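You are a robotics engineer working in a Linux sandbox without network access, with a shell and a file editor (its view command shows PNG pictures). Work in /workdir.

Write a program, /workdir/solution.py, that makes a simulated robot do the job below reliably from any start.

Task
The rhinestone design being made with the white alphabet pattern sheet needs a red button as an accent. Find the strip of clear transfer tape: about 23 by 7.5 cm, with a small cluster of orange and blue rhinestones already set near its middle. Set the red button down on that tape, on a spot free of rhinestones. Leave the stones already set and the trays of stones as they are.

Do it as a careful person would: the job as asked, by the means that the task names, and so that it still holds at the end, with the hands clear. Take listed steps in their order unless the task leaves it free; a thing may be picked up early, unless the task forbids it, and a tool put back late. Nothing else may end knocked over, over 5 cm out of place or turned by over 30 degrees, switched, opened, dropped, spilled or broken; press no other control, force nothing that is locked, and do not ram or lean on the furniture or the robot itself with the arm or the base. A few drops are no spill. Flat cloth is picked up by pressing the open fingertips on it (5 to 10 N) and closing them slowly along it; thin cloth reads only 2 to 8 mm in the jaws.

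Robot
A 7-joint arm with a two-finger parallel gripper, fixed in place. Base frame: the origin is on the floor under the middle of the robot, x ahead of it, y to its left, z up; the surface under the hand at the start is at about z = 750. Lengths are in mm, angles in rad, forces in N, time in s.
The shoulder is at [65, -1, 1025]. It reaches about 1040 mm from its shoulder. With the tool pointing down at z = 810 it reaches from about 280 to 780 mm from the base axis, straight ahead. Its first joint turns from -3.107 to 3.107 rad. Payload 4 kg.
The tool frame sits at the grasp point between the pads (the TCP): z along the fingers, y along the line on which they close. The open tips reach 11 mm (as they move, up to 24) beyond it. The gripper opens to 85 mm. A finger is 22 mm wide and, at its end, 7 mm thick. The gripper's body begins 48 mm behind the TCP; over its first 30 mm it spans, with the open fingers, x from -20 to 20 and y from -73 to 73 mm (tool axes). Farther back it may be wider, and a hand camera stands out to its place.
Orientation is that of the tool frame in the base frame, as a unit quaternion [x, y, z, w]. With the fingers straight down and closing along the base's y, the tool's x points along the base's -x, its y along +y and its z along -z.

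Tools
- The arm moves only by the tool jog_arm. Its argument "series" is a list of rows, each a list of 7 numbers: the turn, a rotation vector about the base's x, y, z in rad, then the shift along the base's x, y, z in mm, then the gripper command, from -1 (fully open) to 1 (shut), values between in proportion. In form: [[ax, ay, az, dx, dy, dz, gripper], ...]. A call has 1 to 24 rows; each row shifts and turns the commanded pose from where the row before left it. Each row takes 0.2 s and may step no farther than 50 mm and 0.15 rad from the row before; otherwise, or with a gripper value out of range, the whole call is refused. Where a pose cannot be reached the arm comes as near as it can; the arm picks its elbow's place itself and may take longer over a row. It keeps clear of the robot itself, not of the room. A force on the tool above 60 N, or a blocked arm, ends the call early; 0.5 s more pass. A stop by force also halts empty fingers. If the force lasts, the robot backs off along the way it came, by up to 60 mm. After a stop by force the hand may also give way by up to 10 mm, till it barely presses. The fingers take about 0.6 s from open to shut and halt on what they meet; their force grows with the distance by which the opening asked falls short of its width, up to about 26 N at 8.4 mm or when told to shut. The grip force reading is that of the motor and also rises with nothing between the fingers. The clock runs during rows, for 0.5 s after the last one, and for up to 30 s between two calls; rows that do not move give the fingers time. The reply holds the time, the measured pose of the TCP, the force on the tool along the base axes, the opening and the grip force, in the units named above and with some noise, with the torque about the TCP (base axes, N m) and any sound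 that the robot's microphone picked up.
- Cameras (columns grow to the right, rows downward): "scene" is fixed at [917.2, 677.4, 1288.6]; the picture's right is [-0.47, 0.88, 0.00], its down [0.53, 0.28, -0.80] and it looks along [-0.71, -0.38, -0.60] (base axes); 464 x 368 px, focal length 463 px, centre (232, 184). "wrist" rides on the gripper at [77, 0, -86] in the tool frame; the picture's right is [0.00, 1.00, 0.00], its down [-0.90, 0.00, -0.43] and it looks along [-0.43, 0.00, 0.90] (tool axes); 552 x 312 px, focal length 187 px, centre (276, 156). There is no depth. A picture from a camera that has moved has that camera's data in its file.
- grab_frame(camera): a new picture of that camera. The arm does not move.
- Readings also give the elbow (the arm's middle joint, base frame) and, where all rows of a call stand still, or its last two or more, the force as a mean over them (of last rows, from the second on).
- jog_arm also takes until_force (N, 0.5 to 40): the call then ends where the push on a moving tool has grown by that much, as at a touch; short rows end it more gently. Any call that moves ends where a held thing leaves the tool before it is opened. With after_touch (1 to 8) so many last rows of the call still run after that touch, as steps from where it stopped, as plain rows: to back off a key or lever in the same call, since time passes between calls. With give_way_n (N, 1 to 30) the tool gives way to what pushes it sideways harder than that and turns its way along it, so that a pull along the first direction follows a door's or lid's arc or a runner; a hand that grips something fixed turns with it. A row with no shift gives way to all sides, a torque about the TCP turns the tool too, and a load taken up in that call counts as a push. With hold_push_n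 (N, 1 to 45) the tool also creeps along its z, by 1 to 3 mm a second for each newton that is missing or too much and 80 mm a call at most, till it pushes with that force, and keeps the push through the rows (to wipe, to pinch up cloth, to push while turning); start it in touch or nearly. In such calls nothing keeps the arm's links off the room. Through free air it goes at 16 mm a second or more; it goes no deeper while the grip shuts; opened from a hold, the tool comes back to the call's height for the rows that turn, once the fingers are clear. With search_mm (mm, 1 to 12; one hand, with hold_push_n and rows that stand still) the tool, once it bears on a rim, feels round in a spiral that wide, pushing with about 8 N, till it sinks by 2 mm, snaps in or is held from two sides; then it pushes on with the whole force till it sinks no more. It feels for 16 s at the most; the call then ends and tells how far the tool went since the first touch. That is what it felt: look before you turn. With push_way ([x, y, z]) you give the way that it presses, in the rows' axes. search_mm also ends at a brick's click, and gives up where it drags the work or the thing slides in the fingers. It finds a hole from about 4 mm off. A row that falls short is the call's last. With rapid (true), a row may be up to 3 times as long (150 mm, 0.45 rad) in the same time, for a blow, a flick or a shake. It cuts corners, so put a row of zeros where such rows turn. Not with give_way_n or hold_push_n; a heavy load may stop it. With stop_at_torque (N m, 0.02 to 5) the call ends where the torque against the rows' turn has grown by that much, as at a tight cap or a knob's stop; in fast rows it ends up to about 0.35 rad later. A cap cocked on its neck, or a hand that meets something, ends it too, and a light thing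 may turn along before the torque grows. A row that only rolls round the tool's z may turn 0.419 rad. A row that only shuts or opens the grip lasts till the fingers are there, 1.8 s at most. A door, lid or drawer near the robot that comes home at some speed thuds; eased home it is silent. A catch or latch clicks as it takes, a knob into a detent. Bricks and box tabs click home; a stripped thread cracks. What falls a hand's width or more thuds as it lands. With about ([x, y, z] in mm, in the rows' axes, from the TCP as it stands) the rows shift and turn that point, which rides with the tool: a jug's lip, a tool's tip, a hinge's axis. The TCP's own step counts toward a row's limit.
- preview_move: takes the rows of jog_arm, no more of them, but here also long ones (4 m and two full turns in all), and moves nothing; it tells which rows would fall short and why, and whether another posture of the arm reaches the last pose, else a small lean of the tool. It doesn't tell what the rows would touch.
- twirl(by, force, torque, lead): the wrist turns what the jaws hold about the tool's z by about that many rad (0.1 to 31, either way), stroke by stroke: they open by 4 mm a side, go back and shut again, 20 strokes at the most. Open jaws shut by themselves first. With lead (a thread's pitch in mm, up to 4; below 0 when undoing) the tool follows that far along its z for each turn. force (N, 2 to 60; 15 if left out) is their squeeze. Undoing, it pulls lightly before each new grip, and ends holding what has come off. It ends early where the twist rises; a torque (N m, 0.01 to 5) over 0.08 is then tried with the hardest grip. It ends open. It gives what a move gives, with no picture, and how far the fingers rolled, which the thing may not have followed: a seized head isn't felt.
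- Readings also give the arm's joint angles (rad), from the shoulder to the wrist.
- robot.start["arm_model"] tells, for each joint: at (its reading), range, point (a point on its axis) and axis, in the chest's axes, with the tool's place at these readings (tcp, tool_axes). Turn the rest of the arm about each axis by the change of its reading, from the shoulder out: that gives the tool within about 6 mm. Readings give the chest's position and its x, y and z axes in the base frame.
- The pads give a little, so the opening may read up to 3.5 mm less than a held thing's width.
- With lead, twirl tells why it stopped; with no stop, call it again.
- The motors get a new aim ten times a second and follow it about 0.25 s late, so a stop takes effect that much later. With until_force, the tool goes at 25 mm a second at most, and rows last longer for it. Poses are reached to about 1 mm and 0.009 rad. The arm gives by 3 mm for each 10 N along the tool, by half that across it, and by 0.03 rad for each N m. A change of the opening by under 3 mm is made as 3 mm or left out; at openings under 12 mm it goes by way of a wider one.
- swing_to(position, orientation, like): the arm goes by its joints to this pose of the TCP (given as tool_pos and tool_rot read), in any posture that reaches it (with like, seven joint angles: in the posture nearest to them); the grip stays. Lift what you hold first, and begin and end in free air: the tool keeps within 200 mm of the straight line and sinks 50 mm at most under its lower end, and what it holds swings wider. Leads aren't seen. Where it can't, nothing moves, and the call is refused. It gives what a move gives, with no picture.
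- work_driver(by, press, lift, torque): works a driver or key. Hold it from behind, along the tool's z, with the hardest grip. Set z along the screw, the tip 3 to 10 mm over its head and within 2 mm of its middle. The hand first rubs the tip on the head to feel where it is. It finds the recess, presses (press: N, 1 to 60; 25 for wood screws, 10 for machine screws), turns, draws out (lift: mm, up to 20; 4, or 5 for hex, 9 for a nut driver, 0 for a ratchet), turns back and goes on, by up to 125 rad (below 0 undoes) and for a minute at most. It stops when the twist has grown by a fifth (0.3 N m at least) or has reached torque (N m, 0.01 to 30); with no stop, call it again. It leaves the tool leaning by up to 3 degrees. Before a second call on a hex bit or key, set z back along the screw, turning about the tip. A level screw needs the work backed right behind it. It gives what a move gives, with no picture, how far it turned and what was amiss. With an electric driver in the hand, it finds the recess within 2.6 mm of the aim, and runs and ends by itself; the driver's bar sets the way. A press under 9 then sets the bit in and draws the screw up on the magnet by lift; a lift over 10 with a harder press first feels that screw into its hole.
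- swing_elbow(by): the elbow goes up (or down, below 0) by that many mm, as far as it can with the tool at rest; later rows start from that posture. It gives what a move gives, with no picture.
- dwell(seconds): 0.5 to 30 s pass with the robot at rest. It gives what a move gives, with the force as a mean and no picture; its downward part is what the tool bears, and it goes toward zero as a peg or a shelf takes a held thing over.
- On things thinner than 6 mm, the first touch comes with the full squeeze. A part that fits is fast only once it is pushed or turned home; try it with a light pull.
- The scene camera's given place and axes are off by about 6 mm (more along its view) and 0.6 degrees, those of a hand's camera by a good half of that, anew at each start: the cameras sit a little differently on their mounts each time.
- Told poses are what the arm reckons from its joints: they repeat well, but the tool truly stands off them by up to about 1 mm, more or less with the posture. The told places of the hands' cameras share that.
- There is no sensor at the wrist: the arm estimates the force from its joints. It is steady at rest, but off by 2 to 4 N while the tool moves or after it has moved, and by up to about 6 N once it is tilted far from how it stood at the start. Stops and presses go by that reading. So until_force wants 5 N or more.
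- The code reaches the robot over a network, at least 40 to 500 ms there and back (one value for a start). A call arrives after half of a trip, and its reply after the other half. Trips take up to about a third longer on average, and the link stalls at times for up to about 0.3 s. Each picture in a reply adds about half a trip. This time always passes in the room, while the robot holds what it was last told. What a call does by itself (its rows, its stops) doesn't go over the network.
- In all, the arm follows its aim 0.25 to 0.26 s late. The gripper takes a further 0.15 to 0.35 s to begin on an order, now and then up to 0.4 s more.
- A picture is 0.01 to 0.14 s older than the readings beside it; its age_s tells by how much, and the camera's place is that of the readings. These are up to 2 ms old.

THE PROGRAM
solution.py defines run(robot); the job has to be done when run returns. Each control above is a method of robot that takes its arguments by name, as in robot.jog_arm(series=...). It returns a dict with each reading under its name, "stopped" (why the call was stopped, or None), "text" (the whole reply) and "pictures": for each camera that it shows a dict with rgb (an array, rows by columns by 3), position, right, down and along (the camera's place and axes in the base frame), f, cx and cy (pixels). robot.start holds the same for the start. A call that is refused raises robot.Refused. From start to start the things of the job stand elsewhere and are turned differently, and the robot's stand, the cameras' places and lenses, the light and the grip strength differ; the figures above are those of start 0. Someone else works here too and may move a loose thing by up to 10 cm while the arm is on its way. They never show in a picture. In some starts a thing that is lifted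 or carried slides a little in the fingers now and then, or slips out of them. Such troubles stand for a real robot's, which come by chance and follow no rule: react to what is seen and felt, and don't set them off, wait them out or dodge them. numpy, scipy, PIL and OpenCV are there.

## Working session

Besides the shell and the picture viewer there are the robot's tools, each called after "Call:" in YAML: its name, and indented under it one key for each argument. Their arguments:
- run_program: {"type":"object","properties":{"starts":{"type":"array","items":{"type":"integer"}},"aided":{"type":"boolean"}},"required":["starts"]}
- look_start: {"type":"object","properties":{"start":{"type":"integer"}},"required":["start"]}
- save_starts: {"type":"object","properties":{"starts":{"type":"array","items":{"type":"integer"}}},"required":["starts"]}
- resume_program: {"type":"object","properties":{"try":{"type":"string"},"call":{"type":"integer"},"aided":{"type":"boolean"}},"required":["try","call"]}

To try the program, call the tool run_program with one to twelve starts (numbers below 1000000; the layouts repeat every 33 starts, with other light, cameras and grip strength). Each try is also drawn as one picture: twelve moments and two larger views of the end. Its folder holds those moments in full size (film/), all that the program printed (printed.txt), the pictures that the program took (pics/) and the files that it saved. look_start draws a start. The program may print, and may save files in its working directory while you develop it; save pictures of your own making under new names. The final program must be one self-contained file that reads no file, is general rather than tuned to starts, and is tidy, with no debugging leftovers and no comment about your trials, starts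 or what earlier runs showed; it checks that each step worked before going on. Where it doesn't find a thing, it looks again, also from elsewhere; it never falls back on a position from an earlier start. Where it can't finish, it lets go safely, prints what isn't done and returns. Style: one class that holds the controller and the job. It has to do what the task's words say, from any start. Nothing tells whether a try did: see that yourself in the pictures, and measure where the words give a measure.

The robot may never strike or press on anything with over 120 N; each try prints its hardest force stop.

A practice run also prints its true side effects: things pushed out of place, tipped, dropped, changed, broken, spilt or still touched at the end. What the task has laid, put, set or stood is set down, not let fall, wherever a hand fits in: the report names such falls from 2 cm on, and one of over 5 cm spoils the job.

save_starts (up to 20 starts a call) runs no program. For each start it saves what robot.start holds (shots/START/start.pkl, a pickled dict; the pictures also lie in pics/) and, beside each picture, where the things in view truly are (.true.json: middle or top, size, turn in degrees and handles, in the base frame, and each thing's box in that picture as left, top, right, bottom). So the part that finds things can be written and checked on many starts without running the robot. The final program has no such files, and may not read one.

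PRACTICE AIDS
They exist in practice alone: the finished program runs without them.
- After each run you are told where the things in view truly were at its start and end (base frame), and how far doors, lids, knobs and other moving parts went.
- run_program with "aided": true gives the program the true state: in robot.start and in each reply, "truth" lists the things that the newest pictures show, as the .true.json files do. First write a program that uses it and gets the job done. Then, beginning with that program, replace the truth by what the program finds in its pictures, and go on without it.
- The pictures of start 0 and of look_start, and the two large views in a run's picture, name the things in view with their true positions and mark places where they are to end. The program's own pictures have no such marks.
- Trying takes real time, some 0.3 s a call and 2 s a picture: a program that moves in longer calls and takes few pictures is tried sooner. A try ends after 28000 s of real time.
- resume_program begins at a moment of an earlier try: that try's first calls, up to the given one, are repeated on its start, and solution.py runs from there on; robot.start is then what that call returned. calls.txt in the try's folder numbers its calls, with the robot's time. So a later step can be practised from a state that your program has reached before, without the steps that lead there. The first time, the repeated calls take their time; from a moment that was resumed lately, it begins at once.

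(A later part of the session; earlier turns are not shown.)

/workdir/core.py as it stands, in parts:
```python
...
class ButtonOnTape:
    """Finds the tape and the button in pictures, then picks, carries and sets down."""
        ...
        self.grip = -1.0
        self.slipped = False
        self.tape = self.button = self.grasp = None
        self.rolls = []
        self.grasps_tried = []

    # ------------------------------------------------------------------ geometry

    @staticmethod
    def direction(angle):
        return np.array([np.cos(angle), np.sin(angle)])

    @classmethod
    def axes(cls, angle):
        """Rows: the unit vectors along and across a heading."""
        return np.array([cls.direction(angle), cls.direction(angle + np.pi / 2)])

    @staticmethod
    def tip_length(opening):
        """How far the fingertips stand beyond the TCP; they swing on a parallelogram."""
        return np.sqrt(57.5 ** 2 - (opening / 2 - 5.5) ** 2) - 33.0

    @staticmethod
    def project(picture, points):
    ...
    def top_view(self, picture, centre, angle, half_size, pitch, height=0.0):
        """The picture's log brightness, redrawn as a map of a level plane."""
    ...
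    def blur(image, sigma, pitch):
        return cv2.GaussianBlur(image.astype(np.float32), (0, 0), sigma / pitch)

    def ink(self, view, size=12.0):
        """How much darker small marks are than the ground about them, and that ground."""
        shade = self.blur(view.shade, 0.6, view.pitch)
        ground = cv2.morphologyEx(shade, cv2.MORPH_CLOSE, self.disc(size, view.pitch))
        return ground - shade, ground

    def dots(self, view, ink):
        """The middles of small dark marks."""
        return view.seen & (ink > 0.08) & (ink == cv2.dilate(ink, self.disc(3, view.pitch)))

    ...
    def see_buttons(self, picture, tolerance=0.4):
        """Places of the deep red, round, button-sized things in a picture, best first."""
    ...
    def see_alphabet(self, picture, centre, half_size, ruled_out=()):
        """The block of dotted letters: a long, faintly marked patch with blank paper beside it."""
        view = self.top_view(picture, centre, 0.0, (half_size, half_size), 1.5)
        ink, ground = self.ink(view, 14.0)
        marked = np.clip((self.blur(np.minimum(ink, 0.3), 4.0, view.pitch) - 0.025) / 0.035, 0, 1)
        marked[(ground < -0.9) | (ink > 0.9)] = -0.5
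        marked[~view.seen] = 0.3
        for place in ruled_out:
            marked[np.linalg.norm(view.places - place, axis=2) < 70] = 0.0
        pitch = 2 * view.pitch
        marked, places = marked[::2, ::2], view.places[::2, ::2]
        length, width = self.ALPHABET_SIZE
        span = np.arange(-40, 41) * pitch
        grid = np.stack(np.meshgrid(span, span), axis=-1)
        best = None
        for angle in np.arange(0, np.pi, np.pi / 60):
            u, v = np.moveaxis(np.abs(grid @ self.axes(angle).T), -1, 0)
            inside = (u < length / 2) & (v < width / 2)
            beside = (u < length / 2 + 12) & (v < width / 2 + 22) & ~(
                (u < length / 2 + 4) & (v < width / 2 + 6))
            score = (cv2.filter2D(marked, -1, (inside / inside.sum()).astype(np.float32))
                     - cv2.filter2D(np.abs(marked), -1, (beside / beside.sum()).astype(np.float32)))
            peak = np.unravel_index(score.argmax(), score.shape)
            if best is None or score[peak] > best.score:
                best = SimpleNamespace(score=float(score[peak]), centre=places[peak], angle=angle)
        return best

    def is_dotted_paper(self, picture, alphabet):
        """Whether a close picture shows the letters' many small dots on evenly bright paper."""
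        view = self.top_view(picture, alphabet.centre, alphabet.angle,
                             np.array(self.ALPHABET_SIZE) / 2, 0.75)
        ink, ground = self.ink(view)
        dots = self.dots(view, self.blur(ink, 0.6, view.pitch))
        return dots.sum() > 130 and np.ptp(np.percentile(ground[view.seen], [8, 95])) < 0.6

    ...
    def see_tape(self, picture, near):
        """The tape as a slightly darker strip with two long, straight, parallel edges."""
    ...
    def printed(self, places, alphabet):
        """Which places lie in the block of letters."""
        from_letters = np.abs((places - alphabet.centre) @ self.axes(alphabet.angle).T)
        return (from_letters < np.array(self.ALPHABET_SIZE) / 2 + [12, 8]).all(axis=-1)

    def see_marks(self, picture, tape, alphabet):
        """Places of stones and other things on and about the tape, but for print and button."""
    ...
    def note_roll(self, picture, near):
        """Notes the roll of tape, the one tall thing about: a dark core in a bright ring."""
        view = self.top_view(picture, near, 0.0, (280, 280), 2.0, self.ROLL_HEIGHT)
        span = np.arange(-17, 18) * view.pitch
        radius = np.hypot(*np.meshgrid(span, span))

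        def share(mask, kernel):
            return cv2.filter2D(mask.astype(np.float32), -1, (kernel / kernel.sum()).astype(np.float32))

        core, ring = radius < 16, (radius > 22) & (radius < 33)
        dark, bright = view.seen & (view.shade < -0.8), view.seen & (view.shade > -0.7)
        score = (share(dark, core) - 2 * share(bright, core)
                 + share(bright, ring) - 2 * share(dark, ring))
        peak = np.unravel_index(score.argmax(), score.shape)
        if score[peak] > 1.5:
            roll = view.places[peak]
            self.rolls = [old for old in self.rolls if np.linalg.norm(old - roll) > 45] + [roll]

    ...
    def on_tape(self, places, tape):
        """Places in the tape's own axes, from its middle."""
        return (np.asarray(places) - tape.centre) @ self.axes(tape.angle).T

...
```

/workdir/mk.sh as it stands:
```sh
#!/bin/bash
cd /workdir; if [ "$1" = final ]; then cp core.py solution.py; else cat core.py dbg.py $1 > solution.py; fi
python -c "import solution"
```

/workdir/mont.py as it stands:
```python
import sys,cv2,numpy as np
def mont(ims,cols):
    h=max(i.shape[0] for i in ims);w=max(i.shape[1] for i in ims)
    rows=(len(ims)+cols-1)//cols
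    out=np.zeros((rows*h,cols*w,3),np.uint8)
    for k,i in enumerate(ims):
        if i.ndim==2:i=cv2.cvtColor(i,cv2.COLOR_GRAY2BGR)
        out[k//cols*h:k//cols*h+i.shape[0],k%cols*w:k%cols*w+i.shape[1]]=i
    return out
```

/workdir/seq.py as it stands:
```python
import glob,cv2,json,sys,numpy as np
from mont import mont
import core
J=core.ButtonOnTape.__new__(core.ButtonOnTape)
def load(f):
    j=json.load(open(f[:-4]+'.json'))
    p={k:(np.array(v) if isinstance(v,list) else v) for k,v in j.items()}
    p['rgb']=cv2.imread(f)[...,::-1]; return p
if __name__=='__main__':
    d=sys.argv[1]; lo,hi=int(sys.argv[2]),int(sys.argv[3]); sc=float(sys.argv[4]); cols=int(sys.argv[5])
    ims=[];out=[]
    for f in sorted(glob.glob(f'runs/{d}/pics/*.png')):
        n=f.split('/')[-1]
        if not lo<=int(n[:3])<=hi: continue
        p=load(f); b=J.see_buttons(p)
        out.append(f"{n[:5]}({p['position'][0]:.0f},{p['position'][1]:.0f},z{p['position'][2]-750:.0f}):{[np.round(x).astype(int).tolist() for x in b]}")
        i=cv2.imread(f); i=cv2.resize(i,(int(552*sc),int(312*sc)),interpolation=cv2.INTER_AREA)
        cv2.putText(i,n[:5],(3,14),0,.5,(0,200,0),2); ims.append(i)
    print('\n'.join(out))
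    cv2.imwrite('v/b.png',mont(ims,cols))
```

View /workdir/v/b.png

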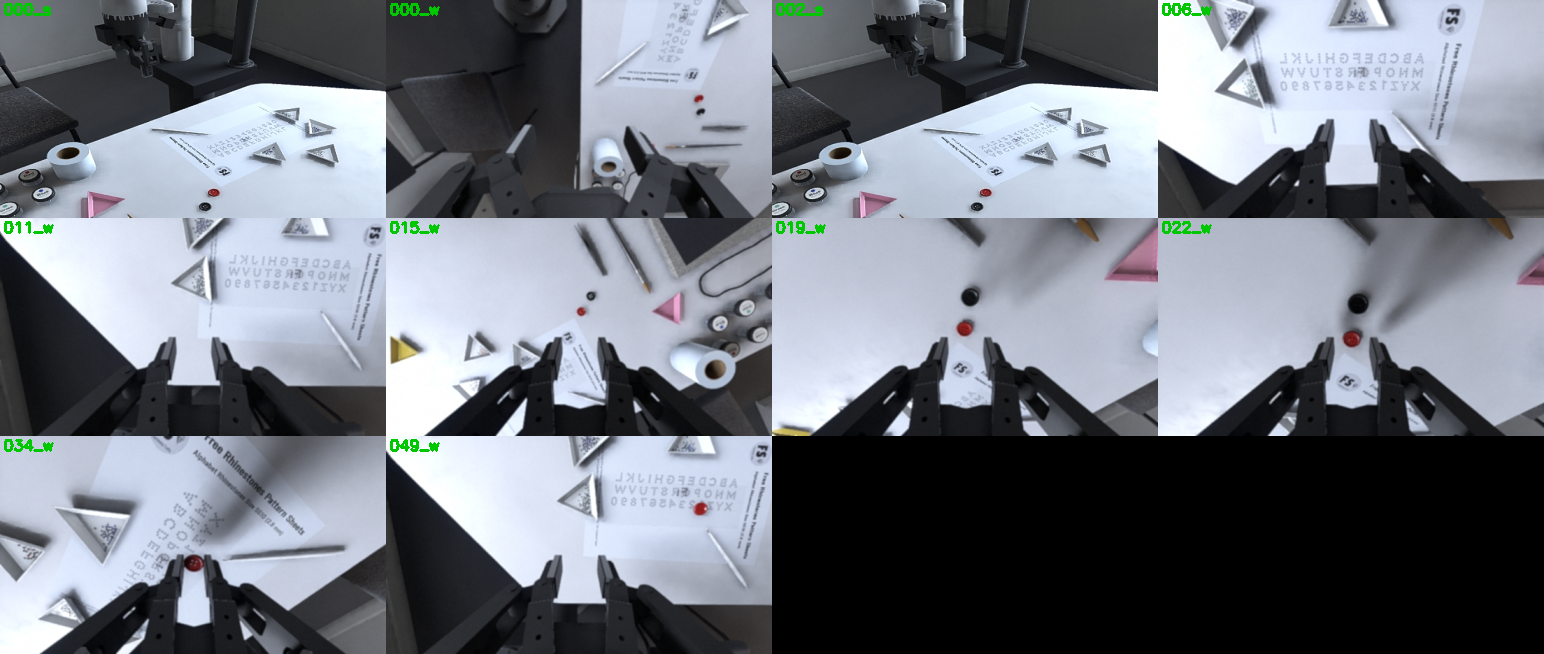

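```bash
cd /workdir && cat > ev4.py <<'E'
import glob,json,cv2,numpy as np,sys,re
import core
from seq import load
J=core.ButtonOnTape.__new__(core.ButtonOnTape)
for d in sorted(sum([glob.glob(f'runs/{p}_*') for p in sys.argv[1:]],[])):
    fs=[f for f in sorted(glob.glob(d+'/pics/*_wrist.png'))[1:]]
    for f in fs[:2]:
        p=load(f)
        if p['position'][2]-750>260: break
        a=J.see_alphabet(p,p['position'][:2],200)
        view=J.top_view(p,a.centre,a.angle,np.array(J.ALPHABET_SIZE)/2,0.75)
        ink,ground=J.ink(view); n=J.dots(view,J.blur(ink,0.6,view.pitch)).sum()
        ptp=np.ptp(np.percentile(ground[view.seen],[8,95]))
        t=J.see_tape(p,a); m=J.see_marks(p,t,a)
        c=(np.abs(J.on_tape(m,t))<[45,t.width/2]).all(axis=1).sum()
        print(d[5:],f[-13:-10],f"al {a.score:.2f} {a.centre.round()} {np.degrees(a.angle):.0f} dots {n} ptp {ptp:.2f} tape {t.score:.2f} w{t.width:.0f} st {c}")
E
python ev4.py 024 025 026
```

```text
024_start1980 006 al 0.89 [347. 508.] 177 dots 281 ptp 0.08 tape 0.59 w68 st 109
024_start1982 006 al 0.88 [246. 456.] 177 dots 281 ptp 0.07 tape 0.61 w68 st 92
024_start1988 006 al 0.85 [243. 605.] 0 dots 274 ptp 0.06 tape 0.52 w66 st 102
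024_start1990 006 al 0.77 [342. 601.] 0 dots 278 ptp 0.07 tape 0.58 w65 st 117
024_start1993 006 al 0.74 [340. 608.] 177 dots 269 ptp 0.06 tape 0.63 w70 st 73
024_start1994 006 al 0.69 [287. 454.] 0 dots 253 ptp 0.05 tape 0.63 w68 st 85
024_start1995 006 al 0.81 [141. 506.] 177 dots 289 ptp 0.05 tape 0.58 w68 st 79
024_start2005 007 al 0.88 [741.  48.] 90 dots 288 ptp 0.09 tape 0.58 w68 st 129
024_start2007 006 al 0.82 [237. 610.] 177 dots 293 ptp 0.15 tape 0.62 w68 st 111
024_start2010 007 al 0.92 [502. -98.] 87 dots 290 ptp 0.06 tape 0.61 w68 st 110
024_start2011 006 al 0.84 [342. 559.] 177 dots 284 ptp 0.06 tape 0.56 w68 st 75
024_start2012 006 al 0.79 [426. 292.] 132 dots 292 ptp 0.06 tape 0.60 w68 st 82
025_start1981 006 al 0.84 [192. 560.] 177 dots 245 ptp 0.07 tape 0.56 w69 st 86
025_start1983 006 al 0.93 [143. 456.] 0 dots 280 ptp 0.08 tape 0.58 w68 st 113
025_start1984 006 al 0.56 [246. 511.] 0 dots 204 ptp 0.08 tape 0.43 w66 st 100
025_start1984 011 al 0.58 [290. 508.] 0 dots 120 ptp 0.06 tape 0.52 w67 st 106
025_start1985 006 al 0.72 [141. 560.] 0 dots 258 ptp 0.08 tape 0.59 w68 st 70
025_start1986 006 al 0.83 [189. 506.] 177 dots 298 ptp 0.04 tape 0.58 w68 st 84
025_start1987 006 al 0.85 [246. 458.] 0 dots 289 ptp 0.09 tape 0.58 w68 st 102
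025_start1989 006 al 0.93 [290. 559.] 177 dots 291 ptp 0.07 tape 0.61 w70 st 95
025_start1991 006 al 0.79 [296. 662.] 177 dots 277 ptp 0.09 tape 0.58 w68 st 112
025_start1992 006 al 0.68 [242. 512.] 177 dots 238 ptp 0.07 tape 0.60 w69 st 105
025_start1996 006 al 0.81 [243. 455.] 177 dots 293 ptp 0.08 tape 0.58 w68 st 102
025_start1997 006 al 0.75 [248. 462.] 177 dots 292 ptp 0.04 tape 0.63 w68 st 81
026_start1998 006 al 0.75 [140. 506.] 0 dots 274 ptp 0.08 tape 0.63 w69 st 109
026_start1999 006 al 0.85 [241. 556.] 0 dots 280 ptp 0.07 tape 0.55 w66 st 77
026_start2000 006 al 0.78 [295. 508.] 0 dots 282 ptp 0.06 tape 0.58 w68 st 96
026_start2001 006 al 0.77 [294. 505.] 0 dots 290 ptp 0.07 tape 0.59 w68 st 106
026_start2002 006 al 0.79 [195. 512.] 177 dots 290 ptp 0.06 tape 0.55 w69 st 106
026_start2003 006 al 0.78 [243. 502.] 0 dots 280 ptp 0.05 tape 0.61 w68 st 72
026_start2004 006 al 0.77 [293. 555.] 0 dots 279 ptp 0.08 tape 0.56 w64 st 93
026_start2006 006 al 0.79 [142. 508.] 177 dots 298 ptp 0.04 tape 0.47 w68 st 145
026_start2008 006 al 0.92 [294. 459.] 177 dots 291 ptp 0.07 tape 0.65 w70 st 103
026_start2009 006 al 0.79 [294. 455.] 177 dots 287 ptp 0.06 tape 0.62 w69 st 76
```

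```bash
cd /workdir && cat > ev5.py <<'E'
import glob,json,cv2,numpy as np,sys,re
import core
from seq import load
J=core.ButtonOnTape.__new__(core.ButtonOnTape)
d='runs/025_start1984/pics/'
a=J.see_alphabet(load(d+'002_scene.png'),np.array([65,-1])+[250,150],780); print(a)
for f in ('006','011'):
    p=load(d+f+'_wrist.png')
    c=a.centre
    a=J.see_alphabet(p,c,200); print(a, J.is_dotted_paper(p,a))
    t=J.see_tape(p,a); print(t)
    view=J.top_view(p,c,0.0,(200,200),1.5)
    ink,ground=J.ink(view,14.0)
    b=J.blur(np.minimum(ink,0.3),4.0,view.pitch)
    marked=np.clip((b-0.025)/0.035,0,1); marked[(ground<-0.9)|(ink>0.9)]=-0.5; marked[~view.seen]=0.3
    print(np.percentile(b[J.printed(view.places,type(a)(centre=np.array([243,508]),angle=0))],[25,50,75]))
    cv2.imwrite(f'v/m{f}.png',np.hstack([np.clip(255+view.shade*200,0,255),(marked+.5)*170])[::-1].astype(np.uint8))
cv2.imwrite('v/a.png',cv2.resize(np.hstack([cv2.imread('v/m006.png'),cv2.imread('v/m011.png')]),None,fx=1.3,fy=1.3))
E
python ev5.py
```

```text
namespace(score=0.8699060082435608, centre=array([243., 515.]), angle=np.float64(3.089232776029963))
namespace(score=0.565705418586731, centre=array([ 43.5, 498.5]), angle=np.float64(0.0)) False
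namespace(score=0.18576975166797638, angle=np.float64(-0.1308996938995747), centre=array([ 29.3531631 , 511.70954222]), width=np.float64(63.0))
[0.01649358 0.03696025 0.05042384]
namespace(score=0.5329608917236328, centre=array([243., 512.]), angle=np.float64(0.0)) True
namespace(score=0.5528796911239624, angle=np.float64(-0.039269908169872414), centre=array([238.41371255, 490.78870366]), width=np.float64(66.75))
[0.02186836 0.03689251 0.0490235 ]
```

View /workdir/v/a.png

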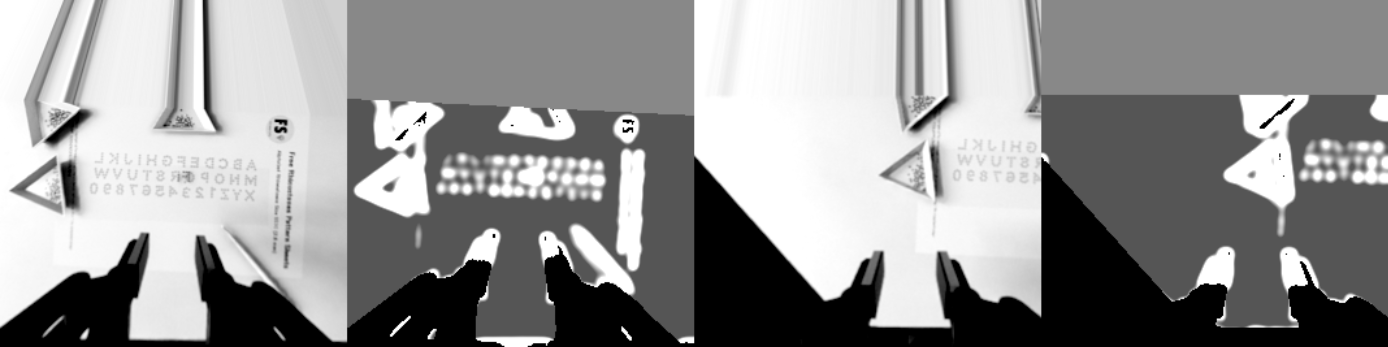

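```bash
cd /workdir && cp core.py core_v6.py && python - <<'E'
s=open('core.py').read()
s=s.replace('''    def ink(self, view, size=12.0):
''','''    @staticmethod
    def mean_under(image, mask):
        """The mean under a mask centred on each pixel; beyond the map's edge counts as zero."""
        return cv2.filter2D(image.astype(np.float32), -1, (mask / mask.sum()).astype(np.float32),
                            borderType=cv2.BORDER_CONSTANT)

    def ink(self, view, size=12.0):
''')
s=s.replace('''            score = (cv2.filter2D(marked, -1, (inside / inside.sum()).astype(np.float32))
                     - cv2.filter2D(np.abs(marked), -1, (beside / beside.sum()).astype(np.float32)))
''','''            score = self.mean_under(marked, inside) - self.mean_under(np.abs(marked), beside)
''')
s=s.replace('''        radius = np.hypot(*np.meshgrid(span, span))

        def share(mask, kernel):
            return cv2.filter2D(mask.astype(np.float32), -1, (kernel / kernel.sum()).astype(np.float32))

        core, ring''','''        radius = np.hypot(*np.meshgrid(span, span))
        core, ring''')
s=s.replace('''        score = (share(dark, core) - 2 * share(bright, core)
                 + share(bright, ring) - 2 * share(dark, ring))
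''','''        score = self.mean_under(dark - 2.0 * bright, core) + self.mean_under(bright - 2.0 * dark, ring)
''')
open('core.py','w').write(s)
E
diff core_v6.py core.py | grep -c '^[<>]'; python ev5.py
cat > ev6.py <<'E'
import glob,json,cv2,numpy as np,sys,re
import core,core_v6
from seq import load
from multiprocessing import Pool
def one(d):
    out=[]
    for M in (core_v6,core):
        J=M.ButtonOnTape.__new__(M.ButtonOnTape); J.rolls=[]
        sc=load(d+'/pics/000_scene.png')
        a=J.see_alphabet(sc,np.array([315,149]),780)
        for b in J.see_buttons(sc)[:1]: J.note_roll(sc,b)
        fs=[load(f) for f in sorted(glob.glob(d+'/pics/*_wrist.png'))[1:]]
        close=[p for p in fs if abs(p['position'][2]-930)<3][:1]
        c=J.see_alphabet(close[0],a.centre,200) if close else None
        for p in fs:
            if abs(p['position'][2]-1045)<3:
                for b in J.see_buttons(p)[:1]: J.note_roll(p,b)
        out.append((a,c,c and J.is_dotted_paper(close[0],c),np.array(J.rolls)))
    (a0,c0,d0,r0),(a1,c1,d1,r1)=out
    same=np.allclose(a0.centre,a1.centre) and (c0 is None or np.allclose(c0.centre,c1.centre)) and r0.shape==r1.shape and np.allclose(r0,r1)
    return d,same,out,a1.score,c1 and c1.score,d1
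if __name__=='__main__':
    ds=sorted(sum([glob.glob(f'runs/{p}_*') for p in ('017','018','023','024','025','026')],[]))
    res=Pool(4).map(one,ds)
    for d,same,out,*_ in res:
        if not same: print(d,[(o[0].centre,o[1] and o[1].centre,o[2],o[3].round().tolist()) for o in out])
    print(len(res),'not dotted:',[(r[0],round(r[3],2),r[4]) for r in res if not r[5]])
    print('far',np.sort([r[3] for r in res])[:5].round(2),'close',np.sort([r[4] for r in res if r[4]])[:5].round(2))
E
python ev6.py
```

```text
16
namespace(score=0.8699060082435608, centre=array([243., 515.]), angle=np.float64(3.089232776029963))
namespace(score=0.5585879683494568, centre=array([244.5, 510.5]), angle=np.float64(0.0)) True
namespace(score=0.4313656985759735, angle=np.float64(-0.039269908169872414), centre=array([240.76619135, 491.88223502]), width=np.float64(66.0))
[0.01649358 0.03696025 0.05042384]
namespace(score=0.5936630964279175, centre=array([243., 509.]), angle=np.float64(0.0)) True
namespace(score=0.5468348264694214, angle=np.float64(-0.039269908169872414), centre=array([238.531492  , 490.78639077]), width=np.float64(66.75))
[0.01985579 0.03881562 0.05204373]
runs/018_start1005 [(array([186., 509.]), array([-13.5, 309.5]), np.False_, [[484.0, 382.0]]), (array([186., 509.]), array([ 10.5, 405.5]), np.False_, [[484.0, 382.0]])]
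runs/023_start1005 [(array([186., 509.]), array([145.5, 507.5]), np.True_, [[483.0, 385.0]]), (array([186., 509.]), array([145.5, 507.5]), np.True_, [[481.0, 385.0]])]
runs/024_start1994 [(array([291., 461.]), array([289.5, 456.5]), np.True_, [[694.0, 388.0], [628.0, 338.0]]), (array([291., 461.]), array([289.5, 456.5]), np.True_, [])]
runs/025_start1984 [(array([243., 515.]), array([ 43.5, 498.5]), np.False_, [[583.0, 389.0]]), (array([243., 515.]), array([244.5, 510.5]), np.True_, [[583.0, 389.0]])]
59 not dotted: [('runs/018_start1005', 0.6, 0.15869098901748657)]
far [0.6  0.6  0.63 0.69 0.69] close [0.16 0.56 0.61 0.67 0.67]
```

```bash
cd /workdir && ./mk.sh final; awk '{ if (length($0) > 103) print FILENAME": "FNR": "length($0) }' solution.py; grep -n "print(" solution.py
```

```text
solution.py: 784: 104
863:                print(f"Attempt {number} failed: {problem}.")
866:                print("Done: the red button lies on the tape, clear of the rhinestones.")
868:        print("Not done: the red button has not been set on a free spot of the tape.")
```

Call:
run_program:
  starts: [3300,3304,3308,3310,3313,3314,3315,3317,3325,3327,3330,3332]

```text
start 3300: the program ran to its end; ended at 69 s after 45 calls; force stops 0; side effects: none; picture: runs/027_start3300/film.png
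truly, at the start (base frame, mm): button middle [604.0, 414.0, 752.0], turned -63.0 degrees; transfer tape middle [341.0, 488.0, 750.0], its own corners [[455.0, 518.0, 750.0], [229.0, 525.0, 750.0], [227.0, 457.0, 750.0], [453.0, 450.0, 750.0]], 100% lying open; wax picker middle [443.0, 399.0, 753.0], turned 131.0 degrees; pattern sheet middle [350.0, 500.0, 750.0], its own corners [[503.0, 598.0, 750.0], [207.0, 612.0, 750.0], [197.0, 402.0, 750.0], [494.0, 388.0, 750.0]], 100% lying open; tray of green stones middle [198.0, 505.0, 755.0], turned 67.0 degrees; tray of blue stones middle [353.0, 591.0, 756.0], turned 89.0 degrees; tray of purple stones middle [188.0, 586.0, 755.0], turned 131.0 degrees; tray of orange stones middle [276.0, 642.0, 755.0], turned -46.0 degrees; roll of transfer tape middle [685.0, 385.0, 784.0], turned 180.0 degrees
truly, at the end (base frame, mm): button middle [392.0, 487.0, 752.0], turned -64.0 degrees; transfer tape middle [341.0, 488.0, 750.0], its own corners [[455.0, 518.0, 750.0], [229.0, 525.0, 750.0], [227.0, 457.0, 750.0], [453.0, 450.0, 750.0]], 100% lying open; pattern sheet middle [350.0, 500.0, 750.0], its own corners [[503.0, 598.0, 750.0], [207.0, 612.0, 750.0], [197.0, 402.0, 750.0], [494.0, 388.0, 750.0]], 100% lying open; wax picker middle [443.0, 399.0, 753.0], turned 131.0 degrees; tray of blue stones middle [353.0, 591.0, 756.0], turned 88.0 degrees; tray of green stones middle [198.0, 505.0, 755.0], turned 67.0 degrees; tray of purple stones middle [188.0, 586.0, 755.0], turned 131.0 degrees; tray of orange stones middle [276.0, 642.0, 755.0], turned -46.0 degrees; roll of transfer tape middle [685.0, 385.0, 784.0], turned 180.0 degrees; pink sorting tray middle [696.0, 497.0, 755.0], turned -85.0 degrees;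 pot lid middle [763.0, 435.0, 772.0], turned 180.0 degrees; blue stone pot middle [763.0, 435.0, 761.0], turned 180.0 degrees; pot lid middle [763.0, 368.0, 772.0], turned 180.0 degrees
truly, parts that move: tweezer leg turns from 0 (shut) to 4 (open) degrees: -0 at the start, -0 to -0 on the way, -0 at the end
Attempt 1 failed: the button has moved.
Done: the red button lies on the tape, clear of the rhinestones.

start 3304: the program ran to its end; ended at 56 s after 36 calls; force stops 0; side effects: none; picture: runs/027_start3304/film.png
truly, at the start (base frame, mm): button middle [424.0, 603.0, 752.0], turned 112.0 degrees; transfer tape middle [241.0, 488.0, 750.0], its own corners [[355.0, 518.0, 750.0], [129.0, 525.0, 750.0], [127.0, 457.0, 750.0], [353.0, 450.0, 750.0]], 100% lying open; tray of green stones middle [98.0, 505.0, 755.0], turned 67.0 degrees; tray of purple stones middle [88.0, 586.0, 755.0], turned 131.0 degrees; pattern sheet middle [250.0, 500.0, 750.0], its own corners [[403.0, 598.0, 750.0], [107.0, 612.0, 750.0], [97.0, 402.0, 750.0], [394.0, 388.0, 750.0]], 100% lying open; tray of orange stones middle [176.0, 642.0, 755.0], turned -46.0 degrees; tray of blue stones middle [253.0, 591.0, 756.0], turned 89.0 degrees; yellow sorting tray middle [5.0, 731.0, 755.0], turned -160.0 degrees; squeegee middle [-125.0, 715.0, 756.0], turned -102.0 degrees; wax picker middle [343.0, 399.0, 753.0], turned 131.0 degrees
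truly, at the end (base frame, mm): button middle [291.0, 490.0, 752.0], turned 111.0 degrees; transfer tape middle [241.0, 488.0, 750.0], its own corners [[355.0, 518.0, 750.0], [129.0, 525.0, 750.0], [127.0, 457.0, 750.0], [353.0, 450.0, 750.0]], 100% lying open; pattern sheet middle [250.0, 500.0, 750.0], its own corners [[403.0, 598.0, 750.0], [107.0, 612.0, 750.0], [97.0, 402.0, 750.0], [394.0, 388.0, 750.0]], 100% lying open; wax picker middle [343.0, 399.0, 753.0], turned 131.0 degrees; tray of blue stones middle [253.0, 591.0, 756.0], turned 89.0 degrees; tray of green stones middle [98.0, 505.0, 755.0], turned 67.0 degrees; tray of purple stones middle [88.0, 586.0, 755.0], turned 131.0 degrees; tray of orange stones middle [176.0, 642.0, 755.0], turned -46.0 degrees; button middle [460.0, 622.0, 752.0], turned 180.0 degrees; roll of transfer tape middle [585.0, 385.0, 784.0], turned 180.0 degrees; yellow sorting tray middle [5.0, 731.0, 755.0], turned -160.0 degrees
truly, parts that move: tweezer leg turns from 0 (shut) to 4 (open) degrees: -0 at the start, -0 to -0 on the way, -0 at the end
Done: the red button lies on the tape, clear of the rhinestones.

start 3308: the program ran to its end; ended at 52 s after 36 calls; force stops 0; side effects: none; picture: runs/027_start3308/film.png
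truly, at the start (base frame, mm): button middle [505.0, 607.0, 752.0], turned 0.0 degrees; transfer tape middle [241.0, 588.0, 750.0], its own corners [[355.0, 618.0, 750.0], [129.0, 625.0, 750.0], [127.0, 557.0, 750.0], [353.0, 550.0, 750.0]], 100% lying open; tray of green stones middle [98.0, 605.0, 755.0], turned 67.0 degrees; pattern sheet middle [250.0, 600.0, 750.0], its own corners [[403.0, 698.0, 750.0], [107.0, 712.0, 750.0], [97.0, 502.0, 750.0], [394.0, 488.0, 750.0]], 100% lying open; wax picker middle [343.0, 499.0, 753.0], turned 131.0 degrees; tray of purple stones middle [88.0, 686.0, 755.0], turned 131.0 degrees; tray of blue stones middle [253.0, 691.0, 756.0], turned 89.0 degrees; tray of orange stones middle [176.0, 742.0, 755.0], turned -46.0 degrees
truly, at the end (base frame, mm): button middle [291.0, 589.0, 752.0], turned -2.0 degrees; transfer tape middle [241.0, 588.0, 750.0], its own corners [[355.0, 618.0, 750.0], [129.0, 625.0, 750.0], [127.0, 557.0, 750.0], [353.0, 550.0, 750.0]], 100% lying open; pattern sheet middle [250.0, 600.0, 750.0], its own corners [[403.0, 698.0, 750.0], [107.0, 712.0, 750.0], [97.0, 502.0, 750.0], [394.0, 488.0, 750.0]], 100% lying open; tray of blue stones middle [253.0, 691.0, 756.0], turned 88.0 degrees; wax picker middle [343.0, 499.0, 753.0], turned 131.0 degrees; tray of green stones middle [98.0, 605.0, 755.0], turned 67.0 degrees; tray of purple stones middle [88.0, 686.0, 755.0], turned 131.0 degrees; tray of orange stones middle [176.0, 742.0, 755.0], turned -46.0 degrees; button middle [460.0, 702.0, 752.0], turned 180.0 degrees; roll of transfer tape middle [585.0, 485.0, 784.0], turned 180.0 degrees; yellow sorting tray middle [5.0, 831.0, 755.0], turned -160.0 degrees; tweezer leg middle [503.0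, 797.0, 754.0], turned to -0.0 degrees (shut 0.0, open 4.0); pink sorting tray middle [596.0, 597.0, 755.0], turned -85.0 degrees; tweezers middle [508.0, 805.0, 754.0], turned 180.0 degrees; stone brush middle [570.0, 772.0, 755.0], turned -88.0 degrees
truly, parts that move: tweezer leg turns from 0 (shut) to 4 (open) degrees: -0 at the start, -0 to -0 on the way, -0 at the end
Done: the red button lies on the tape, clear of the rhinestones.

start 3310: the program ran to its end; ended at 59 s after 36 calls; force stops 0; side effects: none; picture: runs/027_start3310/film.png
truly, at the start (base frame, mm): button middle [606.0, 506.0, 752.0], turned -146.0 degrees; transfer tape middle [341.0, 588.0, 750.0], its own corners [[455.0, 618.0, 750.0], [229.0, 625.0, 750.0], [227.0, 557.0, 750.0], [453.0, 550.0, 750.0]], 100% lying open; tray of green stones middle [198.0, 605.0, 755.0], turned 67.0 degrees; tray of purple stones middle [188.0, 686.0, 755.0], turned 131.0 degrees; pattern sheet middle [350.0, 600.0, 750.0], its own corners [[503.0, 698.0, 750.0], [207.0, 712.0, 750.0], [197.0, 502.0, 750.0], [494.0, 488.0, 750.0]], 100% lying open; tray of blue stones middle [353.0, 691.0, 756.0], turned 89.0 degrees; wax picker middle [443.0, 499.0, 753.0], turned 131.0 degrees; tray of orange stones middle [276.0, 742.0, 755.0], turned -46.0 degrees
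truly, at the end (base frame, mm): button middle [391.0, 588.0, 752.0], turned -143.0 degrees; transfer tape middle [341.0, 588.0, 750.0], its own corners [[455.0, 618.0, 750.0], [229.0, 625.0, 750.0], [227.0, 557.0, 750.0], [453.0, 550.0, 750.0]], 100% lying open; pattern sheet middle [350.0, 600.0, 750.0], its own corners [[503.0, 698.0, 750.0], [207.0, 712.0, 750.0], [197.0, 502.0, 750.0], [494.0, 488.0, 750.0]], 100% lying open; wax picker middle [443.0, 499.0, 753.0], turned 131.0 degrees; tray of blue stones middle [353.0, 691.0, 756.0], turned 88.0 degrees; tray of green stones middle [198.0, 605.0, 755.0], turned 67.0 degrees; tray of purple stones middle [188.0, 686.0, 755.0], turned 131.0 degrees; button middle [560.0, 743.0, 752.0], turned 180.0 degrees; roll of transfer tape middle [685.0, 485.0, 784.0], turned 180.0 degrees; pink sorting tray middle [696.0, 597.0, 755.0], turned -85.0 degrees; tweezer leg middle [603.0, 797.0, 754.0], turned to -0.0 degrees (shut 0.0, open 4.0); tweezers middle [608.0, 805.0, 754.0], turned 180.0 degrees; yellow sorting tray middle [105.0, 831.0, 755.0], turned -160.0 degrees; stone brush middle [670.0, 772.0, 755.0], turned -88.0 degrees; pot lid middle [763.0, 535.0, 772.0], turned 180.0 degrees; pot lid middle [763.0, 468.0, 772.0], turned 180.0 degrees
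truly, parts that move: tweezer leg turns from 0 (shut) to 4 (open) degrees: -0 at the start, -0 to -0 on the way, -0 at the end
Done: the red button lies on the tape, clear of the rhinestones.

start 3313: the program ran to its end; ended at 60 s after 42 calls; force stops 0; side effects: none; picture: runs/027_start3313/film.png
truly, at the start (base frame, mm): button middle [558.0, 425.0, 752.0], turned -22.0 degrees; transfer tape middle [341.0, 588.0, 750.0], its own corners [[455.0, 618.0, 750.0], [229.0, 625.0, 750.0], [227.0, 557.0, 750.0], [453.0, 550.0, 750.0]], 100% lying open; tray of green stones middle [198.0, 605.0, 755.0], turned 67.0 degrees; tray of purple stones middle [188.0, 686.0, 755.0], turned 131.0 degrees; pattern sheet middle [350.0, 600.0, 750.0], its own corners [[503.0, 698.0, 750.0], [207.0, 712.0, 750.0], [197.0, 502.0, 750.0], [494.0, 488.0, 750.0]], 100% lying open; tray of orange stones middle [276.0, 742.0, 755.0], turned -46.0 degrees; tray of blue stones middle [353.0, 691.0, 756.0], turned 89.0 degrees; squeegee middle [-25.0, 815.0, 756.0], turned -102.0 degrees
truly, at the end (base frame, mm): button middle [389.0, 586.0, 752.0], turned -25.0 degrees; transfer tape middle [341.0, 588.0, 750.0], its own corners [[455.0, 618.0, 750.0], [229.0, 625.0, 750.0], [227.0, 557.0, 750.0], [453.0, 550.0, 750.0]], 100% lying open; pattern sheet middle [350.0, 600.0, 750.0], its own corners [[503.0, 698.0, 750.0], [207.0, 712.0, 750.0], [197.0, 502.0, 750.0], [494.0, 488.0, 750.0]], 100% lying open; wax picker middle [443.0, 499.0, 753.0], turned 131.0 degrees; tray of blue stones middle [353.0, 691.0, 756.0], turned 89.0 degrees; tray of green stones middle [198.0, 605.0, 755.0], turned 67.0 degrees; tray of purple stones middle [188.0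, 686.0, 755.0], turned 131.0 degrees; tray of orange stones middle [276.0, 742.0, 755.0], turned -46.0 degrees; button middle [595.0, 650.0, 752.0], turned 180.0 degrees; roll of transfer tape middle [685.0, 485.0, 784.0], turned 180.0 degrees
Done: the red button lies on the tape, clear of the rhinestones.

start 3314: the program ran to its end; ended at 66 s after 39 calls; force stops 0; side effects: none; picture: runs/027_start3314/film.png
truly, at the start (base frame, mm): button middle [417.0, 637.0, 752.0], turned 160.0 degrees; transfer tape middle [291.0, 438.0, 750.0], its own corners [[405.0, 468.0, 750.0], [179.0, 475.0, 750.0], [177.0, 407.0, 750.0], [403.0, 400.0, 750.0]], 100% lying open; tray of green stones middle [148.0, 455.0, 755.0], turned 67.0 degrees; tray of purple stones middle [138.0, 536.0, 755.0], turned 131.0 degrees; tray of orange stones middle [226.0, 592.0, 755.0], turned -46.0 degrees; yellow sorting tray middle [55.0, 681.0, 755.0], turned -160.0 degrees; squeegee middle [-75.0, 665.0, 756.0], turned -102.0 degrees; pattern sheet middle [300.0, 450.0, 750.0], its own corners [[453.0, 548.0, 750.0], [157.0, 562.0, 750.0], [147.0, 352.0, 750.0], [444.0, 338.0, 750.0]], 100% lying open; tray of blue stones middle [303.0, 541.0, 756.0], turned 89.0 degrees; wax picker middle [393.0, 349.0, 753.0], turned 131.0 degrees
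truly, at the end (base frame, mm): button middle [340.0, 435.0, 752.0], turned 158.0 degrees; transfer tape middle [291.0, 438.0, 750.0], its own corners [[405.0, 468.0, 750.0], [179.0, 475.0, 750.0], [177.0, 407.0, 750.0], [403.0, 400.0, 750.0]], 100% lying open; pattern sheet middle [300.0, 450.0, 750.0], its own corners [[453.0, 548.0, 750.0], [157.0, 562.0, 750.0], [147.0, 352.0, 750.0], [444.0, 338.0, 750.0]], 100% lying open; wax picker middle [393.0, 349.0, 753.0], turned 131.0 degrees; tray of blue stones middle [303.0, 541.0, 756.0], turned 89.0 degrees; tray of green stones middle [148.0, 455.0, 755.0], turned 67.0 degrees; tray of purple stones middle [138.0, 536.0, 755.0], turned 131.0 degrees; tray of orange stones middle [226.0, 592.0, 755.0], turned -46.0 degrees; button middle [510.0, 552.0, 752.0], turned 180.0 degrees; roll of transfer tape middle [635.0, 335.0, 784.0], turned 180.0 degrees; tweezer leg middle [553.0, 647.0, 754.0], turned to -0.0 degrees (shut 0.0, open 4.0); tweezers middle [558.0, 655.0, 754.0], turned 180.0 degrees; yellow sorting tray middle [55.0, 681.0, 755.0], turned -160.0 degrees
truly, parts that move: tweezer leg turns from 0 (shut) to 4 (open) degrees: -0 at the start, -0 to -0 on the way, -0 at the end
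Done: the red button lies on the tape, clear of the rhinestones.

start 3315: the program ran to its end; ended at 54 s after 36 calls; force stops 0; side effects: none; picture: runs/027_start3315/film.png
truly, at the start (base frame, mm): button middle [358.0, 344.0, 752.0], turned 16.0 degrees; transfer tape middle [141.0, 488.0, 750.0], its own corners [[255.0, 518.0, 750.0], [29.0, 525.0, 750.0], [27.0, 457.0, 750.0], [253.0, 450.0, 750.0]], 100% lying open; tray of green stones middle [-2.0, 506.0, 755.0], turned 67.0 degrees; tray of purple stones middle [-12.0, 586.0, 755.0], turned 131.0 degrees; pattern sheet middle [150.0, 500.0, 750.0], its own corners [[303.0, 598.0, 750.0], [7.0, 612.0, 750.0], [-3.0, 402.0, 750.0], [294.0, 388.0, 750.0]], 100% lying open; tray of blue stones middle [153.0, 592.0, 756.0], turned 89.0 degrees; tray of orange stones middle [76.0, 642.0, 755.0], turned -46.0 degrees; wax picker middle [243.0, 399.0, 753.0], turned 131.0 degrees; yellow sorting tray middle [-95.0, 731.0, 755.0], turned -160.0 degrees; button middle [360.0, 582.0, 752.0], turned 180.0 degrees
truly, at the end (base frame, mm): button middle [188.0, 485.0, 752.0], turned 20.0 degrees; transfer tape middle [141.0, 488.0, 750.0], its own corners [[255.0, 518.0, 750.0], [29.0, 525.0, 750.0], [27.0, 457.0, 750.0], [253.0, 450.0, 750.0]], 100% lying open; pattern sheet middle [150.0, 500.0, 750.0], its own corners [[303.0, 598.0, 750.0], [7.0, 612.0, 750.0], [-3.0, 402.0, 750.0], [294.0, 388.0, 750.0]], 100% lying open; wax picker middle [243.0, 399.0, 753.0], turned 131.0 degrees; tray of blue stones middle [153.0, 592.0, 756.0], turned 89.0 degrees; tray of green stones middle [-2.0, 506.0, 755.0], turned 67.0 degrees; tray of purple stones middle [-12.0, 586.0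, 755.0], turned 131.0 degrees; tray of orange stones middle [76.0, 642.0, 755.0], turned -46.0 degrees; button middle [360.0, 582.0, 752.0], turned 180.0 degrees; roll of transfer tape middle [485.0, 385.0, 784.0], turned 180.0 degrees
truly, parts that move: tweezer leg turns from 0 (shut) to 4 (open) degrees: -0 at the start, -0 to -0 on the way, -0 at the end
Done: the red button lies on the tape, clear of the rhinestones.

start 3317: the program ran to its end; ended at 79 s after 50 calls; force stops 0; side effects: none; picture: runs/027_start3317/film.png
truly, at the start (base frame, mm): button middle [515.0, 294.0, 752.0], turned -138.0 degrees; transfer tape middle [241.0, 438.0, 750.0], its own corners [[355.0, 468.0, 750.0], [129.0, 475.0, 750.0], [127.0, 407.0, 750.0], [353.0, 400.0, 750.0]], 100% lying open; roll of transfer tape middle [585.0, 335.0, 784.0], turned -180.0 degrees; pot lid middle [663.0, 318.0, 772.0], turned -180.0 degrees; wax picker middle [343.0, 349.0, 753.0], turned 131.0 degrees
truly, at the end (base frame, mm): button middle [289.0, 437.0, 752.0], turned -139.0 degrees; transfer tape middle [241.0, 438.0, 750.0], its own corners [[355.0, 468.0, 750.0], [129.0, 475.0, 750.0], [127.0, 407.0, 750.0], [353.0, 400.0, 750.0]], 100% lying open; pattern sheet middle [250.0, 450.0, 750.0], its own corners [[403.0, 548.0, 750.0], [106.0, 562.0, 750.0], [97.0, 352.0, 750.0], [394.0, 338.0, 750.0]], 100% lying open; wax picker middle [343.0, 349.0, 753.0], turned 131.0 degrees; tray of blue stones middle [253.0, 542.0, 756.0], turned 89.0 degrees; tray of green stones middle [98.0, 456.0, 755.0], turned 67.0 degrees; tray of purple stones middle [88.0, 536.0, 755.0], turned 131.0 degrees; button middle [460.0, 580.0, 752.0], turned 180.0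 degrees; roll of transfer tape middle [585.0, 335.0, 784.0], turned -180.0 degrees; pink sorting tray middle [596.0, 447.0, 755.0], turned -85.0 degrees; stone brush middle [570.0, 622.0, 755.0], turned -88.0 degrees; pot lid middle [663.0, 385.0, 772.0], turned -180.0 degrees; pot lid middle [663.0, 318.0, 772.0], turned -180.0 degrees
truly, parts that move: tweezer leg turns from 0 (shut) to 4 (open) degrees: -0 at the start, -0 to -0 on the way, -0 at the end
Attempt 1 failed: the button is not to be seen under the hand.
Done: the red button lies on the tape, clear of the rhinestones.

start 3325: the program ran to its end; ended at 56 s after 37 calls; force stops 0; side effects: none; picture: runs/027_start3325/film.png
truly, at the start (base frame, mm): button middle [510.0, 212.0, 752.0], turned 49.0 degrees; transfer tape middle [762.0, 41.0, 750.0], its own corners [[732.0, 155.0, 750.0], [725.0, -71.0, 750.0], [793.0, -73.0, 750.0], [800.0, 153.0, 750.0]], 100% lying open; yellow sorting tray middle [519.0, -195.0, 755.0], turned -70.0 degrees; tray of orange stones middle [608.0, -24.0, 755.0], turned 44.0 degrees; tray of purple stones middle [664.0, -113.0, 755.0], turned -139.0 degrees; squeegee middle [535.0, -325.0, 756.0], turned -12.0 degrees; tray of green stones middle [744.0, -103.0, 755.0], turned 157.0 degrees; tray of blue stones middle [658.0, 53.0, 756.0], turned 179.0 degrees; pattern sheet middle [750.0, 50.0, 750.0], its own corners [[652.0, 203.0, 750.0], [638.0, -94.0, 750.0], [848.0, -103.0, 750.0], [862.0, 193.0, 750.0]], 100% lying open
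truly, at the end (base frame, mm): button middle [767.0, 89.0, 752.0], turned 47.0 degrees; transfer tape middle [762.0, 41.0, 750.0], its own corners [[732.0, 155.0, 750.0], [725.0, -71.0, 750.0], [793.0, -73.0, 750.0], [800.0, 153.0, 750.0]], 100% lying open; tray of blue stones middle [658.0, 53.0, 756.0], turned 179.0 degrees; pattern sheet middle [750.0, 50.0, 750.0], its own corners [[652.0, 203.0, 750.0], [638.0, -94.0, 750.0], [848.0, -103.0, 750.0], [862.0, 193.0, 750.0]], 100% lying open; tray of orange stones middle [608.0, -24.0, 755.0], turned 44.0 degrees; tray of purple stones middle [664.0, -113.0, 755.0], turned -139.0 degrees; tray of green stones middle [744.0, -103.0, 755.0], turned 157.0 degrees; wax picker middle [851.0, 143.0, 753.0], turned -139.0 degrees; button middle [636.0, 260.0, 752.0], turned -90.0 degrees; yellow sorting tray middle [519.0, -195.0, 755.0], turned -70.0 degrees; tweezer leg middle [552.0, 302.0, 754.0], turned to -0.0 degrees (shut 0.0, open 4.0); tweezers middle [545.0, 307.0, 754.0], turned -90.0 degrees; stone brush middle [578.0, 370.0, 755.0], turned 2.0 degrees; squeegee middle [535.0, -325.0, 756.0], turned -12.0 degrees
truly, parts that move: tweezer leg turns from 0 (shut) to 4 (open) degrees: -0 at the start, -0 to -0 on the way, -0 at the end
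Done: the red button lies on the tape, clear of the rhinestones.

start 3327: the program ran to its end; ended at 78 s after 42 calls; force stops 0; side effects: none; picture: runs/027_start3327/film.png
truly, at the start (base frame, mm): button middle [509.0, 475.0, 752.0], turned 47.0 degrees; transfer tape middle [241.0, 588.0, 750.0], its own corners [[355.0, 618.0, 750.0], [129.0, 625.0, 750.0], [127.0, 557.0, 750.0], [353.0, 550.0, 750.0]], 100% lying open; wax picker middle [343.0, 499.0, 753.0], turned 131.0 degrees; roll of transfer tape middle [585.0, 485.0, 784.0], turned -180.0 degrees; pot lid middle [663.0, 468.0, 772.0], turned -180.0 degrees; pattern sheet middle [250.0, 600.0, 750.0], its own corners [[403.0, 698.0, 750.0], [106.0, 712.0, 750.0], [97.0, 502.0, 750.0], [394.0, 488.0, 750.0]], 100% lying open; pot lid middle [663.0, 535.0, 772.0], turned -180.0 degrees; button middle [508.0, 650.0, 752.0], turned 180.0 degrees; pink sorting tray middle [596.0, 597.0, 755.0], turned -85.0 degrees; pot lid middle [727.0, 470.0, 772.0], turned -180.0 degrees
truly, at the end (base frame, mm): button middle [287.0, 587.0, 752.0], turned 51.0 degrees; transfer tape middle [241.0, 588.0, 750.0], its own corners [[355.0, 618.0, 750.0], [129.0, 625.0, 750.0], [127.0, 557.0, 750.0], [353.0, 550.0, 750.0]], 100% lying open; pattern sheet middle [250.0, 600.0, 750.0], its own corners [[403.0, 698.0, 750.0], [106.0, 712.0, 750.0], [97.0, 502.0, 750.0], [394.0, 488.0, 750.0]], 100% lying open; wax picker middle [343.0, 499.0, 753.0], turned 131.0 degrees; tray of blue stones middle [253.0, 692.0, 756.0], turned 89.0 degrees; tray of green stones middle [98.0, 606.0, 755.0], turned 67.0 degrees; tray of purple stones middle [88.0, 686.0, 755.0], turned 131.0 degrees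; button middle [508.0, 650.0, 752.0], turned 180.0 degrees; roll of transfer tape middle [585.0, 485.0, 784.0], turned -180.0 degrees; pink sorting tray middle [596.0, 597.0, 755.0], turned -85.0 degrees; pot lid middle [663.0, 535.0, 772.0], turned -180.0 degrees; pot lid middle [663.0, 468.0, 772.0], turned -180.0 degrees
truly, parts that move: tweezer leg turns from 0 (shut) to 4 (open) degrees: -0 at the start, -0 to -0 on the way, -0 at the end
Attempt 1 failed: the button has moved.
Done: the red button lies on the tape, clear of the rhinestones.

start 3330: the program ran to its end; ended at 63 s after 43 calls; force stops 0; side effects: none; picture: runs/027_start3330/film.png
truly, at the start (base frame, mm): button middle [717.0, -214.0, 752.0], turned -103.0 degrees; transfer tape middle [488.0, -91.0, 750.0], its own corners [[519.0, -205.0, 750.0], [525.0, 21.0, 750.0], [457.0, 23.0, 750.0], [450.0, -203.0, 750.0]], 100% lying open; roll of transfer tape middle [385.0, -435.0, 784.0], turned 90.0 degrees; wax picker middle [399.0, -193.0, 753.0], turned 41.0 degrees; pot lid middle [368.0, -513.0, 772.0], turned 90.0 degrees; pot lid middle [435.0, -513.0, 772.0], turned 90.0 degrees; pot lid middle [370.0, -577.0, 772.0], turned 90.0 degrees; pink sorting tray middle [498.0, -446.0, 755.0], turned -175.0 degrees; pot lid middle [438.0, -573.0, 772.0], turned 90.0 degrees; pot lid middle [367.0, -643.0, 772.0], turned 90.0 degrees; button middle [595.0, -310.0, 752.0], turned 90.0 degrees; pattern sheet middle [500.0, -100.0, 750.0], its own corners [[598.0, -253.0, 750.0], [612.0, 44.0, 750.0], [402.0, 53.0, 750.0], [388.0, -243.0, 750.0]], 100% lying open; pot lid middle [438.0, -643.0, 772.0], turned 90.0 degrees
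truly, at the end (base frame, mm): button middle [484.0, -140.0, 752.0], turned -106.0 degrees; transfer tape middle [488.0, -91.0, 750.0], its own corners [[519.0, -205.0, 750.0], [525.0, 21.0, 750.0], [457.0, 23.0, 750.0], [450.0, -203.0, 750.0]], 100% lying open; pattern sheet middle [500.0, -100.0, 750.0], its own corners [[598.0, -253.0, 750.0], [612.0, 44.0, 750.0], [402.0, 53.0, 750.0], [388.0, -243.0, 750.0]], 100% lying open; wax picker middle [399.0, -193.0, 753.0], turned 41.0 degrees; tray of blue stones middle [592.0, -103.0, 756.0], turned -1.0 degrees; tray of green stones middle [505.0, 53.0, 755.0], turned -23.0 degrees; tray of purple stones middle [586.0, 63.0, 755.0], turned 41.0 degrees; tray of orange stones middle [642.0, -25.0, 755.0], turned -136.0 degrees; button middle [595.0, -310.0, 752.0], turned 90.0 degrees; roll of transfer tape middle [385.0, -435.0, 784.0], turned 90.0 degrees; tweezer leg middle [698.0, -352.0, 754.0], turned to -0.0 degrees (shut 0.0, open 4.0); tweezers middle [705.0, -357.0, 754.0], turned 90.0 degrees; stone brush middle [672.0, -420.0, 755.0], turned -178.0 degrees
truly, parts that move: tweezer leg turns from 0 (shut) to 4 (open) degrees: -0 at the start, -0 to -0 on the way, -0 at the end
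Attempt 1 failed: the button has moved.
Done: the red button lies on the tape, clear of the rhinestones.

start 3332: the program ran to its end; ended at 69 s after 44 calls; force stops 0; side effects: none; picture: runs/027_start3332/film.png
truly, at the start (base frame, mm): button middle [627.0, 369.0, 752.0], turned -15.0 degrees; transfer tape middle [409.0, 281.0, 750.0], its own corners [[511.0, 222.0, 750.0], [357.0, 386.0, 750.0], [307.0, 340.0, 750.0], [462.0, 175.0, 750.0]], 100% lying open; tray of green stones middle [320.0, 394.0, 755.0], turned 22.0 degrees; tray of purple stones middle [370.0, 458.0, 755.0], turned 86.0 degrees; tray of orange stones middle [472.0, 436.0, 755.0], turned -91.0 degrees; pattern sheet middle [424.0, 283.0, 750.0], its own corners [[602.0, 244.0, 750.0], [402.0, 463.0, 750.0], [247.0, 322.0, 750.0], [447.0, 102.0, 750.0]], 100% lying open; tray of blue stones middle [491.0, 345.0, 756.0], turned 44.0 degrees; yellow sorting tray middle [415.0, 620.0, 755.0], turned 155.0 degrees; squeegee middle [311.0, 700.0, 756.0], turned -147.0 degrees; wax picker middle [418.0, 146.0, 753.0], turned 86.0 degrees
truly, at the end (base frame, mm): button middle [442.0, 245.0, 752.0], turned -13.0 degrees; transfer tape middle [409.0, 281.0, 750.0], its own corners [[511.0, 222.0, 750.0], [357.0, 386.0, 750.0], [307.0, 340.0, 750.0], [462.0, 175.0, 750.0]], 100% lying open; pattern sheet middle [424.0, 283.0, 750.0], its own corners [[602.0, 244.0, 750.0], [402.0, 463.0, 750.0], [247.0, 322.0, 750.0], [447.0, 102.0, 750.0]], 100% lying open; tray of green stones middle [320.0, 394.0, 755.0], turned 22.0 degrees; tray of blue stones middle [491.0, 345.0, 756.0], turned 44.0 degrees; wax picker middle [418.0, 146.0, 753.0], turned 86.0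 degrees; tray of purple stones middle [370.0, 458.0, 755.0], turned 86.0 degrees; tray of orange stones middle [472.0, 436.0, 755.0], turned -91.0 degrees; button middle [670.0, 231.0, 752.0], turned 135.0 degrees; yellow sorting tray middle [415.0, 620.0, 755.0], turned 155.0 degrees; roll of transfer tape middle [580.0, -35.0, 784.0], turned 135.0 degrees; squeegee middle [311.0, 700.0, 756.0], turned -147.0 degrees
truly, parts that move: tweezer leg turns from 0 (shut) to 4 (open) degrees: -0 at the start, -0 to -0 on the way, -0 at the end
Attempt 1 failed: the button is not to be seen under the hand.
Done: the red button lies on the tape, clear of the rhinestones.
```

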